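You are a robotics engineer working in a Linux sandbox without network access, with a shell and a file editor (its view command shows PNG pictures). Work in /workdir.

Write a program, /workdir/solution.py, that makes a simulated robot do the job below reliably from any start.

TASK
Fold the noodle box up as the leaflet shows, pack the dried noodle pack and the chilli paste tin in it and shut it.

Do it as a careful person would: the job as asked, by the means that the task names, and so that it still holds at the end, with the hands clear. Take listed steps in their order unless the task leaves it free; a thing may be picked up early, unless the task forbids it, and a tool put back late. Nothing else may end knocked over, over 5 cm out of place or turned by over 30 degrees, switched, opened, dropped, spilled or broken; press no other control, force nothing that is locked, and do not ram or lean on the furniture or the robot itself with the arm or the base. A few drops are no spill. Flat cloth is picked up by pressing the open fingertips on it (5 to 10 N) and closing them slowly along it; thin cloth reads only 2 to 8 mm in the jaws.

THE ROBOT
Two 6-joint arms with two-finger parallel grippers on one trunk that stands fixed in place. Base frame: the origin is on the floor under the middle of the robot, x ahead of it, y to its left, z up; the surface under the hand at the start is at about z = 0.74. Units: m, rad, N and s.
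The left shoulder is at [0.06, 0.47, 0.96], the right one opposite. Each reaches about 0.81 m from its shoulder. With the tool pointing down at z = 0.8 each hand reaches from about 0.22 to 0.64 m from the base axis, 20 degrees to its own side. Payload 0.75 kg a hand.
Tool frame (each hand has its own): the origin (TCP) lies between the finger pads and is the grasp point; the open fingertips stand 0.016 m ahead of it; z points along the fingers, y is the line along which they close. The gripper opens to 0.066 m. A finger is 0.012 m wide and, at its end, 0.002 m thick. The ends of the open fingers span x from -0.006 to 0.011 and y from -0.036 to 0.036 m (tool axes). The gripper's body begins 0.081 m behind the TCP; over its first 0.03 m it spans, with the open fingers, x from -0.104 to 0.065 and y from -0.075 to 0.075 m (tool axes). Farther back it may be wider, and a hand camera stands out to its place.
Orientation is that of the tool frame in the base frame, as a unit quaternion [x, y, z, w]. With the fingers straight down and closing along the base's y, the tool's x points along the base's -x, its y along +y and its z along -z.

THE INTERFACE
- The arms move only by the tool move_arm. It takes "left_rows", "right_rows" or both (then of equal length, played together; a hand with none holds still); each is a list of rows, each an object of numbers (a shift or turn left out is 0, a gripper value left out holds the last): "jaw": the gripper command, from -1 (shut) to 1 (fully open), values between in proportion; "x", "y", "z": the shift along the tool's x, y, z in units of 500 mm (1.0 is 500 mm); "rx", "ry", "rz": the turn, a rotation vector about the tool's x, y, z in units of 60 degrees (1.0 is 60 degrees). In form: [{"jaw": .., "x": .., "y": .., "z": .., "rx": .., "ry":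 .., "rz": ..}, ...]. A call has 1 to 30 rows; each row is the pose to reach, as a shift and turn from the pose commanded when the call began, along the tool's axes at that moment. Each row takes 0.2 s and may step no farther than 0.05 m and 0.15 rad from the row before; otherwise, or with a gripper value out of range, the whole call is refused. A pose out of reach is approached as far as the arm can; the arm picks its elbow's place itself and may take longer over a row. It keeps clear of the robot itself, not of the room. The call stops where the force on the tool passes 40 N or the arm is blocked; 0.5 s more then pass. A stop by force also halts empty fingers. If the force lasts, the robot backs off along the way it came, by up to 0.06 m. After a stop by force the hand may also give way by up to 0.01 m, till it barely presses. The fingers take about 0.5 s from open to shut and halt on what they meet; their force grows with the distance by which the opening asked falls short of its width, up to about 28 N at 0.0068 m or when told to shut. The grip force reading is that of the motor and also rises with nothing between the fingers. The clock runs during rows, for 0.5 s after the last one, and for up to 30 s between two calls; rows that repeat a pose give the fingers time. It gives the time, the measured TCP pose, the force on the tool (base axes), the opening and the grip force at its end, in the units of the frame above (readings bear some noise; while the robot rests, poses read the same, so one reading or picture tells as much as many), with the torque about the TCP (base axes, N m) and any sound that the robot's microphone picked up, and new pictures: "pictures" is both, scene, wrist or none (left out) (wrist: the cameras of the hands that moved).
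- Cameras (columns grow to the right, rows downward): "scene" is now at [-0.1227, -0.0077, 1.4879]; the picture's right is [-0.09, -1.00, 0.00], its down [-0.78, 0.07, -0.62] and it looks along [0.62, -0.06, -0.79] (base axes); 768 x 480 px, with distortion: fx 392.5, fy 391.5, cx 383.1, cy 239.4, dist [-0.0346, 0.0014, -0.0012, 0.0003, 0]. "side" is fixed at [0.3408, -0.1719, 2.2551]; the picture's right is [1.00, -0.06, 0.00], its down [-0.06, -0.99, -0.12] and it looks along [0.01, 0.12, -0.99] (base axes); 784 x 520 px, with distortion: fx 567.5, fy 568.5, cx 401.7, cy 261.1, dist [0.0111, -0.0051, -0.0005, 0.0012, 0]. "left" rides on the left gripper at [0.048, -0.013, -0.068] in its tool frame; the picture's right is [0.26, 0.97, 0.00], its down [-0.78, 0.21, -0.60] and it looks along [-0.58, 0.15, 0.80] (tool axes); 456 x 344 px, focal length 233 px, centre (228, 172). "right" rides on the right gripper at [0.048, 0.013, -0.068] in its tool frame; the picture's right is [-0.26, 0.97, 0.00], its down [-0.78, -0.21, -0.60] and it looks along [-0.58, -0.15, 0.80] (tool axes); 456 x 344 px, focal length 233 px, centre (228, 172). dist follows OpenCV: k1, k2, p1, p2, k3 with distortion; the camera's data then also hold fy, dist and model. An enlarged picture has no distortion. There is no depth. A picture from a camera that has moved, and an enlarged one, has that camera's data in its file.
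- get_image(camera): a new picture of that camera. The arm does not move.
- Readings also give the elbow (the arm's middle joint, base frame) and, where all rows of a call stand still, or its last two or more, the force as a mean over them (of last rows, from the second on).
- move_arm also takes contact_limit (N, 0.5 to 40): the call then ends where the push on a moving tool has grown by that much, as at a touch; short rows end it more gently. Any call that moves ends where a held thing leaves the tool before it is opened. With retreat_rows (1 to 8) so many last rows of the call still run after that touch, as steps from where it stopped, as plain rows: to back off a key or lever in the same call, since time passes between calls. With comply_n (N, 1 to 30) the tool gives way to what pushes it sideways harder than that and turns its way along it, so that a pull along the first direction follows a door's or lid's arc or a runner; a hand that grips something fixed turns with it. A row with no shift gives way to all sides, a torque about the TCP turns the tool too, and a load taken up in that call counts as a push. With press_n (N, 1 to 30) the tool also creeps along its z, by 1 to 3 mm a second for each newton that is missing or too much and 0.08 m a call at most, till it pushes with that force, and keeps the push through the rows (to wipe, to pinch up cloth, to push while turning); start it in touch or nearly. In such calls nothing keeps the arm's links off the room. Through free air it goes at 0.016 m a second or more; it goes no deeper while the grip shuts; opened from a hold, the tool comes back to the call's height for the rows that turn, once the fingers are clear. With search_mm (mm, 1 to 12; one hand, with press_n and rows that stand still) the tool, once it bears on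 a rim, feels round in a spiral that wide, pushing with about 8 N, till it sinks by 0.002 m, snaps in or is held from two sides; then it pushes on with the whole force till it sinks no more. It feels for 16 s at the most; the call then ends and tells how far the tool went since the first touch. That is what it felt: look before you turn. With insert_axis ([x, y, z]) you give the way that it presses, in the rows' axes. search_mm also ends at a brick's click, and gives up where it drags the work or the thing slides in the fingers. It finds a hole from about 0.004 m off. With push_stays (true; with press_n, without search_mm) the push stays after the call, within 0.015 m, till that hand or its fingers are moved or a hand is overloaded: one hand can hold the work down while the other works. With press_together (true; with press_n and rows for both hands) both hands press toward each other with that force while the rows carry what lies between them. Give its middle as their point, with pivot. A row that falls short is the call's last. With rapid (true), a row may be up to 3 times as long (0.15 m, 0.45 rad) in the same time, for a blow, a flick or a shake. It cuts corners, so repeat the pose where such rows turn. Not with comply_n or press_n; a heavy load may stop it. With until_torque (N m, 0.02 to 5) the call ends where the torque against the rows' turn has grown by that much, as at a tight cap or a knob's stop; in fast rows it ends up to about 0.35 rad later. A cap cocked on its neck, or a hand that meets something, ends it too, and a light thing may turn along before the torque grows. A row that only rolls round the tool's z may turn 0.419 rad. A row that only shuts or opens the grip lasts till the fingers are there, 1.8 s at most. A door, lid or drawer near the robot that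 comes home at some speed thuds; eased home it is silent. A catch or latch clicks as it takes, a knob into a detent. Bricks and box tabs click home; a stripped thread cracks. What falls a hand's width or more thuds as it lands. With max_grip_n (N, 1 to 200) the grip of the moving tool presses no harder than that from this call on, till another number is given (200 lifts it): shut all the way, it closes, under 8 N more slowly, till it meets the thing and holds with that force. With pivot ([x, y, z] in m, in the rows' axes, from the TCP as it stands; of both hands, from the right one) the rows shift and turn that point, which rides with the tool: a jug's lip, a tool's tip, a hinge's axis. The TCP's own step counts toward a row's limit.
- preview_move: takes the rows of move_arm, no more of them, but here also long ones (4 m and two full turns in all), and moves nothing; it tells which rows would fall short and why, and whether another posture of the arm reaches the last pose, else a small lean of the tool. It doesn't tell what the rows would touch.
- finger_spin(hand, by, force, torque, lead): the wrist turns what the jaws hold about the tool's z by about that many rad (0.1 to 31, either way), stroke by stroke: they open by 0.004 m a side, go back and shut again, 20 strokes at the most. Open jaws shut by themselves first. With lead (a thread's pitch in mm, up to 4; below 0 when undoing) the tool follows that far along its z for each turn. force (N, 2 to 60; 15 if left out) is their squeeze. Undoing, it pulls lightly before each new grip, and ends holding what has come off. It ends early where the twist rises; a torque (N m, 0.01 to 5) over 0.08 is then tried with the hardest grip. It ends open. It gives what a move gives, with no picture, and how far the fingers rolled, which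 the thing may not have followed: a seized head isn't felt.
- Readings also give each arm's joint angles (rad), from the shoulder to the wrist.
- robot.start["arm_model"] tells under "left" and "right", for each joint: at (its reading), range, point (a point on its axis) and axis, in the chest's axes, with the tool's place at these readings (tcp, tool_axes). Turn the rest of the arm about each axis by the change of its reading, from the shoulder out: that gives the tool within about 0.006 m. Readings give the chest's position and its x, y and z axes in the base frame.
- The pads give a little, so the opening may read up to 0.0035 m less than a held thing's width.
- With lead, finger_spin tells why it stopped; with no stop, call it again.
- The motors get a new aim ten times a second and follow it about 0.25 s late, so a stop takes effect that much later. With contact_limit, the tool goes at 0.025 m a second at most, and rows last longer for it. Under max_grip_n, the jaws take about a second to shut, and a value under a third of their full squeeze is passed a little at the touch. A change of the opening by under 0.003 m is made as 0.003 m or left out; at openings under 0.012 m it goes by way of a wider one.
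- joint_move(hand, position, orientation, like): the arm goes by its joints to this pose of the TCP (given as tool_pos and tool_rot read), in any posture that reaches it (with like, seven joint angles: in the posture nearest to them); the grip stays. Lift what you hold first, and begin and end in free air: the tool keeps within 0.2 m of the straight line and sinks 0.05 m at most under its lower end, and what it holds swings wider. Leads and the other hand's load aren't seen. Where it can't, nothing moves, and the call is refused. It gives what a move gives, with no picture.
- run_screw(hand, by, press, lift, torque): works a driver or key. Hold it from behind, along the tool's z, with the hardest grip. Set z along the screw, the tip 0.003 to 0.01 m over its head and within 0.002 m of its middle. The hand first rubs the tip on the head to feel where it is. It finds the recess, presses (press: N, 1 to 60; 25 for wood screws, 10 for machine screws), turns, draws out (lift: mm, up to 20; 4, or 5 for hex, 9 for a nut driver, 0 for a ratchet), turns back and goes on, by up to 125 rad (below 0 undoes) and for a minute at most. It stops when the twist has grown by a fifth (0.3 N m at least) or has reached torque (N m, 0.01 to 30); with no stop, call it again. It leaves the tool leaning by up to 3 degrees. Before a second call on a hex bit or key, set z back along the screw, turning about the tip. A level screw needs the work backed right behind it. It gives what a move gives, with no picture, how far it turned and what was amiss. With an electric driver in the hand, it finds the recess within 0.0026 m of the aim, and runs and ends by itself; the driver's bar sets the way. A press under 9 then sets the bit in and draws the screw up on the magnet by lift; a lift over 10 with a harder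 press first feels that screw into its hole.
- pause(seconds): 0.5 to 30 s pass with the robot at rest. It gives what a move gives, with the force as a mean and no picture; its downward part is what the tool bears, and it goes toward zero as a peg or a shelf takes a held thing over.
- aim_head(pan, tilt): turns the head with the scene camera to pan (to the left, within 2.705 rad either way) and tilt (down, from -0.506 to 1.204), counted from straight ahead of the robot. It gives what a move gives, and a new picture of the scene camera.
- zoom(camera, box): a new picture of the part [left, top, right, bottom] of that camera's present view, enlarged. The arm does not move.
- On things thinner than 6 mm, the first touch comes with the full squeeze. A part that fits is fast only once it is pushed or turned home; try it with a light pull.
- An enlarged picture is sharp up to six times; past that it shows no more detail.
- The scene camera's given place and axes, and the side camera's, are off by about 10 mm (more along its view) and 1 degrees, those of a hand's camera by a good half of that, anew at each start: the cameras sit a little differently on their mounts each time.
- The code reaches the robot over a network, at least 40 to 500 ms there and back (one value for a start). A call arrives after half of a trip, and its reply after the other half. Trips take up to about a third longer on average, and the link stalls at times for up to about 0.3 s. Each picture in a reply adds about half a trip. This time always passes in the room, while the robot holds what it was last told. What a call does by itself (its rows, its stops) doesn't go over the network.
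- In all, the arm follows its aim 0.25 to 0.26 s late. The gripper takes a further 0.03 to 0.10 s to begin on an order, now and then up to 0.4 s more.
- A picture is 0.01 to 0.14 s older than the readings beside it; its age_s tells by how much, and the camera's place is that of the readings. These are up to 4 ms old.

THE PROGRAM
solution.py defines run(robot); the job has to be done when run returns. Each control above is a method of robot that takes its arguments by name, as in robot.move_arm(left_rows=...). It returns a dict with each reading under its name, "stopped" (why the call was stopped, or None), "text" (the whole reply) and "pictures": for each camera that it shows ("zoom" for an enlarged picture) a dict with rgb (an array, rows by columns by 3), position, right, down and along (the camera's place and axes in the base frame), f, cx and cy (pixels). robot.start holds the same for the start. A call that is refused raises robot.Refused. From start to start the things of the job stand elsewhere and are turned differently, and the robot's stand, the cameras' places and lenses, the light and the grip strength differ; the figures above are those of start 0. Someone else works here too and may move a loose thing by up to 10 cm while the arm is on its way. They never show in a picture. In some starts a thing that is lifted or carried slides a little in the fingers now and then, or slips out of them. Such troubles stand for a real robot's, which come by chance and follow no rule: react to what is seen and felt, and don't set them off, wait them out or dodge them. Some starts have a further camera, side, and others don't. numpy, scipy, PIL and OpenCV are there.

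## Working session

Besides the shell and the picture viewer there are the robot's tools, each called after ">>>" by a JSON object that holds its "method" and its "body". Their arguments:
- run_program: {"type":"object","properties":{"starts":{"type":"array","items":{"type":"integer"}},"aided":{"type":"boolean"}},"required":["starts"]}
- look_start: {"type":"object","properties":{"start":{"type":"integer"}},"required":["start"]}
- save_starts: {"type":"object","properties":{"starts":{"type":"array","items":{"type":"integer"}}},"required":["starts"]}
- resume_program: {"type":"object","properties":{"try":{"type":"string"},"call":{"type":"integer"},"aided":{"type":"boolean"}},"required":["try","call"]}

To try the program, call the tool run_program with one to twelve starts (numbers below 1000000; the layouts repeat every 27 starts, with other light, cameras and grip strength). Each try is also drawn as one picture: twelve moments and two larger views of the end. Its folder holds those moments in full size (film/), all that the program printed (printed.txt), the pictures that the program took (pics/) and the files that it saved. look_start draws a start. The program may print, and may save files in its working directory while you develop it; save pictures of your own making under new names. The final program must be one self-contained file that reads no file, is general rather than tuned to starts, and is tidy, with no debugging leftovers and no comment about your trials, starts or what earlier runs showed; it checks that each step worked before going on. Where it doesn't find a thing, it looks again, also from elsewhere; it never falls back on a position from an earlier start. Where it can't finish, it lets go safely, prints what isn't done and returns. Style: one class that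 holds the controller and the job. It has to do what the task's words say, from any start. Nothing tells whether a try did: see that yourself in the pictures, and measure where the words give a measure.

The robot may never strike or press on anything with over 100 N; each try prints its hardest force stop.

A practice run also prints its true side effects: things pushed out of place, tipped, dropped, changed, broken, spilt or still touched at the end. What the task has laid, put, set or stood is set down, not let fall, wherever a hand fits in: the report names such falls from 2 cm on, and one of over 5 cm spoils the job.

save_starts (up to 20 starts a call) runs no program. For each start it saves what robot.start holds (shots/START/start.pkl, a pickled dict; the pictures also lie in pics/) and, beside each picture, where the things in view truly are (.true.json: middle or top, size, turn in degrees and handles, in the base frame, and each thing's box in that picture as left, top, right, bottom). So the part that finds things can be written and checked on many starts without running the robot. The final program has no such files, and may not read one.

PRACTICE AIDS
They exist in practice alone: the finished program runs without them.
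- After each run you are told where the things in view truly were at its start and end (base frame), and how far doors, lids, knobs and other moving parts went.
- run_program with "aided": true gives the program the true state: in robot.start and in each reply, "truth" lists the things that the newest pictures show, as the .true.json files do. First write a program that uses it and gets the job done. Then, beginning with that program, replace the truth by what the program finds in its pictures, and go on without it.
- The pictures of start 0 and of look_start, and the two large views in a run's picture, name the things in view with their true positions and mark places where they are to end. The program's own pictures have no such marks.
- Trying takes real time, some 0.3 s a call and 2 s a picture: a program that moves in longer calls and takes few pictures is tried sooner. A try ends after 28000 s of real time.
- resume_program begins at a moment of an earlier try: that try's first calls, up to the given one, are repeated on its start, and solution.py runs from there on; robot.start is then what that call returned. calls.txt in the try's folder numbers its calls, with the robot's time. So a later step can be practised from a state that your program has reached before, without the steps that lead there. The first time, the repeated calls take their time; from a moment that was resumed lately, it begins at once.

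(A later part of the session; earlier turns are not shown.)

```bash
cd /workdir; python3 tools/anom.py 064; awk '/STAGE 6/{f=1} /STAGE 7/{f=0} f' runs/064_start155/log.txt | grep -v "rest:\|hold_down\|check_unm" | cut -c1-135 | head -60
```

```text
147 qmin 0.89 F 24 prise 1
149 qmin 0.82 F 26 prise 1
151 qmin 0.82 F 22 prise 1
152 qmin 0.88 F 25 prise 1
153 qmin 0.81 F 23 prise 2
154 qmin 0.89 F 22 prise 2
155 qmin 0.86 F 26 prise 1
156 qmin 0.83 F 23 prise 1
     [94] close chilli paste tin at [  7. 459.] err [ 5.6 -3.5] -0.0 z 0.78 tilt 0 held [ 8. -4.]
158 qmin 0.82 F 21 prise 1
160 qmin 0.92 F 22 prise 2
161 qmin 0.79 F 21 prise 1
     [332] close chilli paste tin at [22. -8.] err [4.5 3.1] -0.0 z 0.844 tilt 1 held [5. 7.]
162 qmin 0.83 F 24 prise 3
     [320] close dried noodle pack at [117. 401.] err [ 0.5 11.4] -1.8 z 0.749 tilt 0
     RECOVER the dried noodle pack is not where it was seen
[227] STAGE 6 rolling the front wall over
[233] prise:987 l -27 -169 106.9 e 3 -1 -0 g66 |box -0 1 0.1  F 8 17
[234] prise:989 l -28 -168 8.0 e 2 1 1 g66 |box -0 1 0.1  F 10 16
[235] prise:993 l -21 -161 8.2 e -12 -15 0 g66 |box 1 0 0.1  F 5 18
[236] prise:994 l -19 -161 13.0 e -9 -14 -3 g66 |box 1 1 0.4 FW=2.0 F 7 19
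[237] prise:995 l -26 -168 8.8 e 1 0 -2 g66 |box 1 1 0.1 FW=0.6 F 6 18
[238] prise:989 l -31 -167 8.2 e -1 2 1 g66 |box 1 1 0.4  F 7 17
[239] prise:993 l -26 -160 8.4 e -13 -15 0 g66 |box 1 1 0.4  F 7 19
[240] prise:994 l -23 -159 12.4 e -10 -14 -4 g66 |box 1 2 0.4 FW=2.2 WT=1.6 IW=1.3 F 7 20
[241] prise:995 l -23 -156 28.3 e -10 -13 0 g66 |box 1 2 0.7 FW=4.5 WT=6 IW=6 F 7 19
[242] raise_front:1152 l -10 -150 39.0 e 0 1 1 g66 |box 1 2 0.7 FW=8 WT=8 IW=8 F 7 18
[243] raise_front:1152 l -3 -135 42.1 e 8 11 0 g66 |box 1 2 0.7 FW=0.1 WT=-0.2 IW=-0.1 F 9 20
[244] raise_front:1152 l -2 -131 44.9 e 9 11 -0 g66 |box 1 2 0.7  F 10 18
[245] raise_front:1152 l -2 -124 50.9 e 8 8 -1 g66 |box 1 2 0.7  F 10 18
[246] raise_front:1152 l -4 -115 56.0 e 6 8 -2 g55 |box 1 2 0.7  F 10 17
[247] raise_front:1152 l -5 -112 57.2 e 6 6 -0 g40 |box 1 2 0.7  F 10 19
[248] raise_front:1152 l -5 -107 54.9 e 6 5 -0 g24 |box 1 2 0.7  F 10 18
[249] raise_front:1153 l -8 -128 37.1 e 3 -1 -3 g0 |box 1 2 0.7  F 13 18
[251] raise_front:1155 l -10 -60 97.7 e -0 -2 -1 g0 |box 1 2 0.7  F 16 18
[253] raise_front:1158 l -12 -106 133.5 e -2 -1 -2 g30 |box 1 2 0.7  F 13 19
[255] OBS fold_front:1204 1.5s err 0.3 0.2 0.1 FW=0(0) WT=-2(-0) IW=2(-0) moved 2 q0.99
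[256] prise:987 l -28 -168 108.3 e 2 1 1 g66 |box 0 0 0.1  F 8 18
[257] prise:989 l -28 -168 7.9 e 1 0 1 g66 |box 0 0 0.1  F 11 18
[258] prise:993 l -22 -162 7.9 e -12 -15 -0 g66 |box 0 0 0.1  F 7 19
[259] prise:994 l -17 -161 10.9 e -7 -15 -5 g66 |box 0 0 0.1  F 8 21
[260] prise:995 l -26 -169 9.4 e 2 -1 -2 g66 |box 0 0 0.1  F 8 20
[261] prise:989 l -29 -168 8.1 e 1 1 1 g66 |box 0 0 0.1  F 9 19
[262] prise:993 l -24 -161 8.4 e -13 -15 0 g66 |box 0 0 0.1  F 6 20
[263] prise:994 l -21 -161 12.9 e -10 -15 -3 g66 |box 0 1 0.4 FW=2.0 WT=1.3 F 7 20
[264] prise:995 l -21 -159 25.7 e -10 -15 -2 g66 |box 0 1 0.4 FW=3.5 WT=6 IW=5 F 7 21
[265] raise_front:1152 l -12 -152 36.9 e -2 -1 -1 g66 |box 0 1 0.4 FW=7 WT=9 IW=8 F 11 20
[266] raise_front:1152 l -3 -135 42.0 e 8 11 -0 g66 |box 0 1 0.4 FW=0.3 WT=-0.4 IW=-0.2 F 9 20
[267] raise_front:1152 l -1 -130 44.4 e 9 11 -1 g66 |box 0 1 0.4  F 10 20
[268] raise_front:1152 l -2 -123 49.4 e 8 9 -2 g66 |box 0 1 0.4  F 10 19
[269] raise_front:1152 l -4 -116 57.3 e 6 6 -0 g55 |box 0 1 0.4  F 10 20
[270] raise_front:1152 l -4 -111 56.6 e 6 6 -1 g40 |box 0 1 0.4  F 10 20
[271] raise_front:1152 l -5 -107 54.6 e 6 5 -1 g24 |box 0 1 0.4  F 12 19
[272] raise_front:1153 l -8 -128 36.1 e 2 -1 -4 g0 |box 0 1 0.4  F 12 20
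[274] raise_front:1155 l -10 -60 99.7 e 1 -1 1 g0 |box 0 0 0.4  F 16 19
[276] raise_front:1158 l -11 -108 133.5 e -1 -3 -2 g30 |box -1 0 0.5  F 12 19
[278] OBS fold_front:1204 2.2s err -0.3 -0.2 0.1 FW=0(0) WT=-3(-0) IW=3(-0) moved 1 q1.00
[279] prise:987 l -28 -171 107.6 e 2 -2 0 g66 |box -0 -0 0.1  F 8 19
[280] prise:989 l -28 -170 8.0 e 2 -1 1 g66 |box -0 -0 0.1  F 16 17
[281] prise:993 l -21 -162 7.9 e -12 -13 -0 g66 |box -0 -0 0.1  F 6 20
[282] prise:994 l -16 -162 11.7 e -7 -13 -4 g66 |box -0 1 0.1 FW=1.8 F 7 20
[283] prise:995 l -26 -170 10.2 e 2 0 -1 g66 |box -0 1 -0.2 FW=0.6 F 5 20
[284] prise:989 l -28 -169 8.1 e 2 -0 1 g66 |box -0 1 -0.2  F 14 18
[285] prise:993 l -21 -161 8.0 e -12 -14 -0 g66 |box -0 1 -0.2  F 6 21
[286] prise:994 l -19 -161 12.7 e -9 -13 -3 g66 |box -0 1 0.4 FW=2.1 WT=1.2 F 8 20
[287] prise:995 l -19 -159 27.0 e -9 -13 -1 g66 |box -0 1 0.4 FW=4.2 WT=6 IW=5 F 7 21
[288] raise_front:1152 l -11 -151 37.5 e -1 0 -0 g66 |box -0 1 0.4 FW=7 WT=10 IW=9 F 11 21
[289] raise_front:1152 l -11 -147 41.9 e -1 -0 -0 g66 |box -0 1 0.4 WT=14 IW=13 F 12 20
[290] raise_front:1152 l -11 -141 45.3 e -1 0 0 g66 |box -0 1 0.1 FW=3.9 WT=25 IW=15 F 13 19
[291] raise_front:1152 l -11 -131 51.7 e -0 0 -0 g66 |box -0 1 0.1 FW=2.5 WT=38 F 12 20
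[292] raise_front:1152 l -11 -123 57.7 e -0 -0 0 g55 |box -0 1 0.1 FW=0.6 WT=51 IW=17 F 12 18
[293] raise_front:1152 l -9 -116 56.7 e 1 1 -1 g40 |box -0 1 0.4 WT=66 F 11 20
[294] raise_front:1152 l -8 -109 55.0 e 3 3 -0 g24 |box -0 1 0.4 FW=2.6 WT=78 IW=15 F 11 19
[295] raise_front:1153 l -7 -123 38.4 e 3 4 -1 g1 |box -0 1 0.4 FW=1.1 F 13 18
[297] raise_front:1155 l -8 -60 96.4 e 2 -2 -2 g1 |box -0 1 0.1 FW=80 WT=28 IW=0.9 F 19 19
[299] raise_front:1158 l -9 -105 134.0 e 1 -0 -2 g30 |box -1 1 -0.2 FW=44 WT=40 IW=3.6 F 11 20
```

```bash
cd /workdir && cat tools/mk.sh && tools/mk.sh final && wc solution.py && python -m pyflakes solution.py 2>&1 | head; ls runs | tail -5
```

```text
#!/bin/bash
# mk.sh final | mk.sh 'dict(options)' [state.pkl] [extra.py]
cd /workdir; cat src/a_model.py src/b_view.py src/c_move.py src/d_track.py src/e_job.py > tmp/job.py; cp tmp/job.py solution.py
if [ "$1" != final ]; then
  cat src/z_dev.py >> solution.py; echo "OPTIONS=$1" >> solution.py
  if [ -n "$2" ]; then echo "BLOB='$(base64 -w0 $2)'" >> solution.py; else echo "BLOB=None" >> solution.py; fi
  if [ -n "$3" ]; then cat $3 >> solution.py; fi
fi
python3 -m py_compile solution.py
 1591 10213 85379 solution.py
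python3.13: No module named pyflakes
064_start156
064_start158
064_start160
064_start161
064_start162
```

```bash
cd /workdir && wc src/*.py && sed -n 1,400p solution.py
```

```text
  253  1667 11638 src/a_model.py
  186  1294 10311 src/b_view.py
  358  2217 19166 src/c_move.py
   79   463  4199 src/d_track.py
  715  4572 40065 src/e_job.py
  105   453  7121 src/z_dev.py
 1696 10666 92500 total
"""Folds a flat noodle box with two arms, packs the noodles and the tin in it and shuts it."""
import re
from contextlib import suppress
from types import SimpleNamespace

import cv2
import numpy as np
from scipy.ndimage import map_coordinates
from scipy.optimize import least_squares
from scipy.spatial.transform import Rotation

DEG = np.pi / 180
MM = 0.001
UP = np.array([0.0, 0.0, 1.0])
TABLE_Z = 0.74
HANDS = ('left', 'right')
SIDE = {'left': 1, 'right': -1}
OPEN = 66.0                                   # mm between the open fingers
LIFT_LEAD = 19.0                              # mm that the soft arm aims beyond a flap's edge

# ---------------------------------------------------------------- the arms
TIP = np.array([0.0025, 0.0, 0.016])          # fingertips in the tool frame
WRIST_TO_TIP = TIP + [0.0, 0.0, 0.1997]
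UPPER_ARM, FOREARM = np.hypot(0.06, 0.3), 0.3
STIFFNESS = np.array([46.0, 260.0, 230.0, 12.0, 60.0, 10.0])        # N m / rad
FRICTION = np.array([1.4, 13.0, 8.0, 3.5, 4.0, 3.5]) * 1e-3         # rad of dead band
SAG = np.array([0.0, 0.040, 0.020, 0.06, 0.035, 0.0])               # rad per metre of lever
HAND_BODY = MM * np.array([(x, y, -92) for x in (-24, 24) for y in (-76, 76)] +
                          [(-104, -26, -110), (-104, 26, -110), (65, -25, -88), (65, 25, -88)])
STAND = (0.195, 0.845)                        # the robot's stand lies behind this x and below this z
# how far off the joints' zeros, the hand camera's mount and the shoulder's seat may be (rad, m)
ARM_SPREAD = np.r_[0.015, 0.012, 0.012, 0.04, 0.03, 0.03, [0.005] * 3, [0.009] * 3, 0.004, 0.004, 0.002, 0.007, 0.007, 0.001]
HEAD_SPREAD = np.r_[[0.01] * 3, [0.02] * 3]


def rot(axis, angle):
    """Rotation matrix about a unit axis."""
    x, y, z = axis
    k = np.array([[0, -z, y], [z, 0, -x], [-y, x, 0]], float)
    return np.eye(3) + np.sin(angle) * k + (1 - np.cos(angle)) * k @ k


def rot_x(angle):
    return rot((1, 0, 0), angle)


def rot_y(angle):
    return rot((0, 1, 0), angle)


def rot_z(angle):
    return rot((0, 0, 1), angle)


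def from_vector(vector):
    angle = np.linalg.norm(vector)
    return rot(np.asarray(vector) / angle, angle) if angle > 1e-12 else np.eye(3)


def to_vector(matrix):
    return Rotation.from_matrix(matrix).as_rotvec()


def unit(vector):
    vector = np.asarray(vector, float)
    return vector / np.linalg.norm(vector, axis=-1, keepdims=True)


def shifted(origin, axes, error):
    """A pose moved by the first three numbers of error and turned by the last three."""
    return origin + error[:3], from_vector(error[3:]) @ axes


def wrap(angle):
    return (angle + np.pi) % (2 * np.pi) - np.pi


def attitude(heading, tilt, spin):
    """Tool pointing down, leant by tilt so that it points toward heading; its -x faces spin (degrees)."""
    across = (np.sin(heading * DEG), -np.cos(heading * DEG), 0)
    return rot(across, tilt * DEG) @ rot_z(spin * DEG) @ np.diag([-1.0, 1.0, -1.0])


def on_table(place, height=0.0):
    """The point that lies height mm over the table at this place."""
    return np.array([place[0], place[1], TABLE_Z + height * MM])


def in_open_hand(points):
    """Whether any of these points (tool axes, from the fingertips) lies in the wedge that the open fingers sweep."""
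    x, y, z = points.T / MM
    return np.any((z < 0) & (abs(x) < 10 - 0.15 * z) & (abs(y) < np.minimum(37 - 0.4 * z, 80)))


def shoulder(hand):
    return np.array([0.06, 0.47 * SIDE[hand], 0.96])


def forward(hand, q):
    """Fingertip position, tool axes and position Jacobian at these joint angles."""
    m = -SIDE[hand]
    waist = rot_z(m * q[0])
    upper = waist @ rot_y(q[1])
    elbow = shoulder(hand) + upper @ [0.06, 0, 0.3]
    fore = upper @ rot_y(q[2] - np.pi / 2)
    wrist = elbow + fore[:, 0] * FOREARM
    rolled = fore @ rot_x(m * q[3])
    bent = rolled @ rot_y(q[4])
    axes = bent @ rot_x(m * q[5]) @ rot_y(np.pi / 2)
    tip = wrist + axes @ WRIST_TO_TIP
    joints = np.array([m * UP, waist[:, 1], waist[:, 1], m * fore[:, 0], rolled[:, 1], m * bent[:, 0]])
    points = np.array([shoulder(hand), shoulder(hand), elbow, wrist, wrist, wrist])
    return tip, axes, np.cross(joints, tip - points).T


def inverse(hand, tip, axes):
    """Joint angles (elbow up, wrist bent down) for a fingertip pose, and the stretch of the arm."""
    m = -SIDE[hand]
    d = tip - axes @ WRIST_TO_TIP - shoulder(hand)
    out, stretch = np.hypot(d[0], d[1]), np.linalg.norm(d)
    heading = np.arctan2(d[1], d[0])
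    cosine = (UPPER_ARM ** 2 + stretch ** 2 - FOREARM ** 2) / (2 * UPPER_ARM * stretch)
    rise = np.arctan2(d[2], out) + np.arccos(np.clip(cosine, -1, 1))
    lean = np.arctan2(0.3, 0.06) - rise
    pitch = -np.arctan2(d[2] - UPPER_ARM * np.sin(rise), out - UPPER_ARM * np.cos(rise))
    w = (rot_z(heading) @ rot_y(pitch)).T @ axes @ rot_y(-np.pi / 2)
    return np.array([m * heading, lean, pitch - lean + np.pi / 2, m * np.arctan2(w[1, 0], -w[2, 0]),
                     np.arccos(np.clip(w[0, 0], -1, 1)), m * np.arctan2(w[0, 1], w[0, 2])]), stretch


def true_pose(hand, q, error):
    """Where the fingertips of an arm with these errors are when its joints read q."""
    tip, axes, _ = forward(hand, q + error[:6])
    seat, lean = shifted(shoulder(hand), np.eye(3), error[12:])
    return seat + lean @ (tip - shoulder(hand)), lean @ axes


def joints_for(hand, tip, axes, error):
    """What the joints of an arm with these errors read when its fingertips are at this pose."""
    seat, lean = shifted(shoulder(hand), np.eye(3), error[12:])
    return inverse(hand, shoulder(hand) + (tip - seat) @ lean, lean.T @ axes)[0] - error[:6]


# ---------------------------------------------------------------- the blank (mm; x across, y toward the lid)
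def mirrored(half):
    return half + [(-x, y) for x, y in half[::-1]]


def flipped(outline):
    return [(-x, y) for x, y in outline[::-1]]


SIDE_WALL = [(91, -58.8), (153, -58.8), (153, 58.8), (91, 58.8)]
FRONT_EAR = [(93.5, -114), (141.5, -114), (151.5, -94.5), (151.5, -58.8), (93.5, -58.8)]
BACK_EAR = [(97.5, 58.8), (151, 58.8), (147, 94.5), (120.5, 94.5)]
# name: parent, a point of the crease, the crease's axis, outline (anticlockwise)
PANELS = {
    'floor': (None, None, None, mirrored([(91, -61.2), (91, 61.2)])),
    'side+': ('floor', (91, 0), (0, -1, 0), SIDE_WALL),
    'side-': ('floor', (-91, 0), (0, 1, 0), flipped(SIDE_WALL)),
    'front ear+': ('side+', (0, -58.8), (-1, 0, 0), FRONT_EAR),
    'front ear-': ('side-', (0, -58.8), (-1, 0, 0), flipped(FRONT_EAR)),
    'back ear+': ('side+', (0, 58.8), (1, 0, 0), BACK_EAR),
    'back ear-': ('side-', (0, 58.8), (1, 0, 0), flipped(BACK_EAR)),
    'front': ('floor', (0, -61.2), (-1, 0, 0), mirrored([(91, -123.3), (91, -61.2)])),
    'top': ('front', (0, -123.3), (-1, 0, 0), mirrored([(89, -131.2), (89, -123.3)])),
    'inner': ('top', (0, -131.2), (-1, 0, 0), mirrored([(85.5, -191.7), (89, -131.2)])),
    'back': ('floor', (0, 61.2), (1, 0, 0), mirrored([(91, 61.2), (91, 125.4)])),
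    'lid': ('back', (0, 125.4), (1, 0, 0), mirrored([(91, 125.4), (91, 242.5)])),
    'tongue': ('lid', (0, 242.5), (1, 0, 0), mirrored([(22, 242.5), (22, 256.5), (14, 268.3)])),
}
OUTLINE = mirrored([(33, -191.7), (34, -194), (66, -194), (67, -191.7), (85.5, -191.7), (89, -131.2), (89, -123.3),
                    (91, -123.3), (91, -114), (141.5, -114), (151.5, -94.5), (151.5, -58.8), (153, -58.8), (153, 58.8),
                    (151, 58.8), (147, 94.5), (120.5, 94.5), (97.5, 58.8), (91, 58.8), (91, 242.5), (22, 242.5),
                    (22, 256.5), (14, 268.3)])
SLOTS = [[(x0, y0), (x0, y1), (x1, y1), (x1, y0)]
         for x0, x1, y0, y1 in ((32, 69, -55.7, -51.7), (-69, -32, -55.7, -51.7), (-25, 25, -130, -124.7))]
LOCKED = {'side+': 89, 'side-': 89, 'front ear+': 91, 'front ear-': 91, 'front': 89, 'top': 87, 'inner': 94}
UPRIGHT_BACK = {'back': 90, 'back ear+': 91, 'back ear-': 91}
CARD = 2 * MM
RIM = 65.0                                    # height of the folded walls
SIDES_ASIDE, PACKING_ASIDE = 80, 25           # how far toward the front hand the box lies for these steps


def panel(kind, side):
    return kind + ('+' if side > 0 else '-')


def edge_samples(outlines, spacing=5):
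    """Points (m) along the edges of outlines, and the normals that point away from the card."""
    points, normals = [], []
    for outline in outlines:
        corners = np.array(outline, float)
        for a, b in zip(corners, np.roll(corners, -1, axis=0)):
            length = np.linalg.norm(b - a)
            if length > 10:
                along = (b - a) / length
                for s in np.linspace(3, length - 3, max(2, int(length / spacing))):
                    points.append([*(a + along * s) * MM, 0])
                    normals.append([along[1], -along[0], 0])
    return np.array(points), np.array(normals)


def inside(corners, points):
    """Which points lie in a convex polygon."""
    sides, offsets = np.roll(corners, -1, axis=0) - corners, points[:, None] - corners
    cross = sides[:, 0] * offsets[..., 1] - sides[:, 1] * offsets[..., 0]
    return (cross > 0).all(1) | (cross < 0).all(1)


FLAT_POINTS, FLAT_NORMALS = edge_samples([OUTLINE] + SLOTS)
EDGE_POINTS, EDGE_NORMALS = edge_samples([outline for *_, outline in PANELS.values()])
EDGE_PANEL = np.repeat(range(len(PANELS)), [len(edge_samples([outline])[0]) for *_, outline in PANELS.values()])
EDGE_IS_CUT = ~np.any([inside(np.array(outline, float), (EDGE_POINTS / MM + EDGE_NORMALS)[:, :2])
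                       for *_, outline in PANELS.values()], axis=0)


def panel_frames(folds):
    """The turn and shift (mm, box frame) of each panel when its creases stand at these angles (degrees)."""
    frames = {'floor': (np.eye(3), np.zeros(3))}
    for name, (parent, crease, axis, _) in PANELS.items():
        if parent:
            turn, hinge = rot(axis, folds[name] * DEG), np.array([*crease, 1.0])
            frames[name] = frames[parent][0] @ turn, frames[parent][0] @ (hinge - turn @ hinge) + frames[parent][1]
    return frames


def edge_points(poses, offset=0.0):
    """The points along the edges of panels at these poses, moved by an offset in each panel's own axes."""
    axes, origins = (np.array(part)[EDGE_PANEL] for part in zip(*poses.values()))
    return np.einsum('nij,nj->ni', axes, EDGE_POINTS + offset + CARD / 2 * UP) + origins


def corners_of(name, axes, origin):
    """The corners of a panel at this pose."""
    return np.array([[x * MM, y * MM, CARD / 2] for x, y in PANELS[name][3]]) @ axes.T + origin


# ---------------------------------------------------------------- the goods (mm)
# tint: weights of red, green and blue whose sum passes 1 on its coloured patch; patch: that part's sides and depth;
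# turns: the headings that it may be gripped by; place and headings: how it lies in the box;
# entry: how far behind and above its place it comes down, clear of the walls, before it is slid up to one
PACK = SimpleNamespace(name='dried noodle pack', size=(145, 46, 19), tint=(-10, 10, 0), patch=(84, 46, 19),
                       turns=(0, 180), place=(0, 32), headings=(0, 180), entry=(-7, 8))
TIN = SimpleNamespace(name='chilli paste tin', size=(54, 54, 17), tint=(4.2, -8.4, 4.2), patch=(54, 54, 5),
                      turns=range(0, 360, 15), place=(24, -28), headings=(90, 270), entry=(14, 32))
GRIP_HEIGHT = 6.0


def spine(item, place):
    """The middle of an item at this (x, y, turn), and the points half its width in from either end."""
    along = (item.size[0] - item.size[1]) / 2 * MM * rot_z(place[2])[:, 0]
    return [on_table(place) + s * along for s in (-1, 0, 1)]


# ---------------------------------------------------------------- pictures
EDGE_BIAS = 0.33                              # pixels by which the card's colour ends short of its edge
GLARE = 0.025                                 # width of the pale band that a lamp makes across a glossy label


def warmth_of(colours):
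    """How much redder than blue the colours are: high on card, low on the table."""
    return (colours[..., 0] - colours[..., 2]) / (colours.sum(-1) + 20)


def layers_of(rgb):
    """A picture smoothed, its warmth, its log brightness and where the robot's own dark parts hide things."""
    image = cv2.GaussianBlur(rgb.astype(np.float32), (0, 0), 0.8)
    value, warmth = image.max(-1), warmth_of(image)
    dark = ((value < 0.5 * np.percentile(value, 85)) & (warmth < 0.14)).astype(np.uint8)
    return dict(image=image, warmth=warmth, light=np.log(image.sum(-1) + 20),
                hidden=cv2.dilate(cv2.morphologyEx(dark, cv2.MORPH_OPEN, np.ones((3, 3))), np.ones((7, 7))))


def make_view(picture):
    """A picture with its lens and its camera's place."""
    u, _, v = np.linalg.svd(np.array([picture['right'], picture['down'], picture['along']], float).T)
    return SimpleNamespace(**layers_of(picture['rgb']), hand=None,
                           origin=np.array(picture['position'], float), axes=u @ v, dist=picture.get('dist'),
                           focal=np.array([picture['f'], picture.get('fy', picture['f'])]),
                           centre=np.array([picture['cx'], picture['cy']]) - 0.5)


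def project(view, points, place=None):
    """The pixels of points, seen from the view's own place or from another (origin, axes)."""
    origin, axes = place or (view.origin, view.axes)
    d = (points - origin) @ axes
    xy = d[..., :2] / np.maximum(d[..., 2:], 1e-3)
    if view.dist is not None:
        k1, k2, p1, p2, k3 = view.dist
        x, y = xy[..., 0], xy[..., 1]
        r2 = np.minimum(x * x + y * y, 3.0)
        gain = 1 + r2 * (k1 + r2 * (k2 + r2 * k3))
        xy = np.stack([x * gain + 2 * p1 * x * y + p2 * (r2 + 2 * x * x),
                       y * gain + p1 * (r2 + 2 * y * y) + 2 * p2 * x * y], -1)
    return xy * view.focal + view.centre


def sample(image, pixels, outside=0.0, order=1):
    return map_coordinates(image, [pixels[..., 1], pixels[..., 0]], order=order, cval=outside)


def plan_of(view, z, step, area=(0.1, 0.85, -0.75, 0.75)):
    """The picture laid onto a level plane: the colour and the place of each cell."""
    x, y = np.meshgrid(np.arange(area[0], area[1], step), np.arange(area[2], area[3], step), indexing='ij')
    places = np.stack([x, y, np.full_like(x, z)], -1)
    pixels = project(view, places).astype(np.float32)
    return cv2.remap(view.image, pixels[..., 0], pixels[..., 1], cv2.INTER_LINEAR), places


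def table_colour(view):
    """The colour of the bare table: the median of the less warm half of what is lit in the middle of it."""
    colours = plan_of(view, TABLE_Z, 0.01, (0.3, 0.6, -0.55, 0.55))[0].reshape(-1, 3)
    value = colours.max(1)
    colours = colours[value >= 0.6 * np.percentile(value[value > 0], 80)]
    return np.median(colours[warmth_of(colours) <= np.median(warmth_of(colours))], axis=0)


def search_card(view, shapes):
    """Matches shapes (for each turn, polygons on the table) to the card-coloured area; returns the best place and match."""
    step = 0.005
    colours, places = plan_of(view, TABLE_Z, step)
    value, table = colours.max(-1), table_colour(view)
    evidence = np.clip((warmth_of(colours) - warmth_of(table) - 0.07) / 0.04, -1, 1) * (value > 0.5 * table.max())
    best = (None, -1.0)
    for yaw, polygons in shapes.items():
        shape = np.zeros((131, 131), np.uint8)
        for corners in polygons:
            cv2.fillPoly(shape, [np.round((corners[:, ::-1] / step + 65) * 16).astype(np.int32)], 1, shift=4)
        kernel = 2.0 * shape - cv2.dilate(shape, np.ones((11, 11)))
        match = cv2.filter2D(evidence.astype(np.float32), -1, kernel / np.abs(kernel).sum(),
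                             borderType=cv2.BORDER_CONSTANT)
        cell = np.unravel_index(match.argmax(), match.shape)
        if match[cell] > best[1]:
            best = (np.array([*places[cell][:2], yaw]), match[cell])
    return best


def turn_onto_flat(view, place, white):
    """The camera's place, turned so that the flat blank covers the card colour in its picture best."""
    evidence = np.clip((view.warmth - warmth_of(white) - 0.07) / 0.04, -1, 1) * (1 - view.hidden)
    points, normals = edge_samples([OUTLINE], 12)
    offsets = np.array([-12, -4, 4, 12]) * MM
    points = points + offsets[:, None, None] * normals
    turn = np.zeros(3)
    for step in (2.5 * DEG, 0.8 * DEG):
        turns = turn + step * np.mgrid[-3:4, -3:4, -3:4].reshape(3, -1).T
        scores = [-np.sign(offsets) @ sample(evidence, project(view, points, (place[0], from_vector(t) @ place[1]))).sum(1)
                  for t in turns]
        turn = turns[np.argmax(scores)]
    return place[0], from_vector(turn) @ place[1]


def find_rims(view, pixels, normal, radius):
    """Where the card's colour ends within radius of each pixel, along its outward normal, and whether it does."""
    shifts = np.arange(-radius, radius + 0.1, 0.25)
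    line = pixels[:, None] + shifts[:, None] * normal[:, None]
    fall = sample(view.warmth, line - 0.7 * normal[:, None]) - sample(view.warmth, line + 0.7 * normal[:, None])
    fall[sample(view.hidden, line, 1, 0) > 0] = 0
    return pixels + (shifts[fall.argmax(1)] + EDGE_BIAS)[:, None] * normal, fall.max(1) > 0.015


def sight_flat(view, place, reach):
    """Measures a camera's place over the flat blank (in its frame) from edges that lie within reach pixels.

    Returns the place and a matrix that weighs deviations from it, or None."""
    facing = ((place[0] - FLAT_POINTS) * FLAT_NORMALS).sum(1) > 0
    points, along = FLAT_POINTS + np.outer(~facing, UP) * CARD, np.cross(UP, FLAT_NORMALS)
    error = np.zeros(6)
    for radius in np.maximum(reach * np.array([1, 0.7, 0.45, 0.25, 0.0]), 3):
        pixels = project(view, points, shifted(*place, error))
        tangent = project(view, points + along * MM, shifted(*place, error)) - pixels
        normal = unit(np.stack([-tangent[:, 1], tangent[:, 0]], 1) + 1e-9)
        found, good = find_rims(view, pixels, normal, radius)
        if good.sum() < 60:
            return None

        def misses(e):
            return ((project(view, points[good], shifted(*place, e)) - found[good]) * normal[good]).sum(1)

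        fit = least_squares(lambda e: np.r_[misses(e), e[:3] / 0.005, e[3:] / 0.05], error, loss='cauchy',
                            f_scale=max(radius / 5, 0.7), max_nfev=15)
        error = fit.x
    if np.mean(np.abs(misses(error)) < 1.5) < 0.75:
        return None
    doubt = 0.3 * np.linalg.inv(fit.jac.T @ fit.jac) + np.diag(np.repeat([0.0004, 0.0012], 3) ** 2)
    return shifted(*place, error), np.linalg.inv(np.linalg.cholesky(doubt))


def card_edges(view, poses):
    """The edges that panels at these poses show in a view. Rims are those with no card behind them."""
    points = edge_points(poses)
    pixels = project(view, points)
    along, out, thick = (project(view, edge_points(poses, way * MM)) - pixels
                         for way in (np.cross(UP, EDGE_NORMALS), EDGE_NORMALS, UP))
    normal = unit(np.stack([-along[:, 1], along[:, 0]], 1) + 1e-9)
    normal *= np.sign((normal * out).sum(1, keepdims=True))
    scale = view.focal[0] * MM / np.linalg.norm(points.mean(0) - view.origin)
    seen, rim = sample(view.hidden, pixels, 1, 0) == 0, np.ones(len(points), bool)
    for name, (turn, origin) in poses.items():
```

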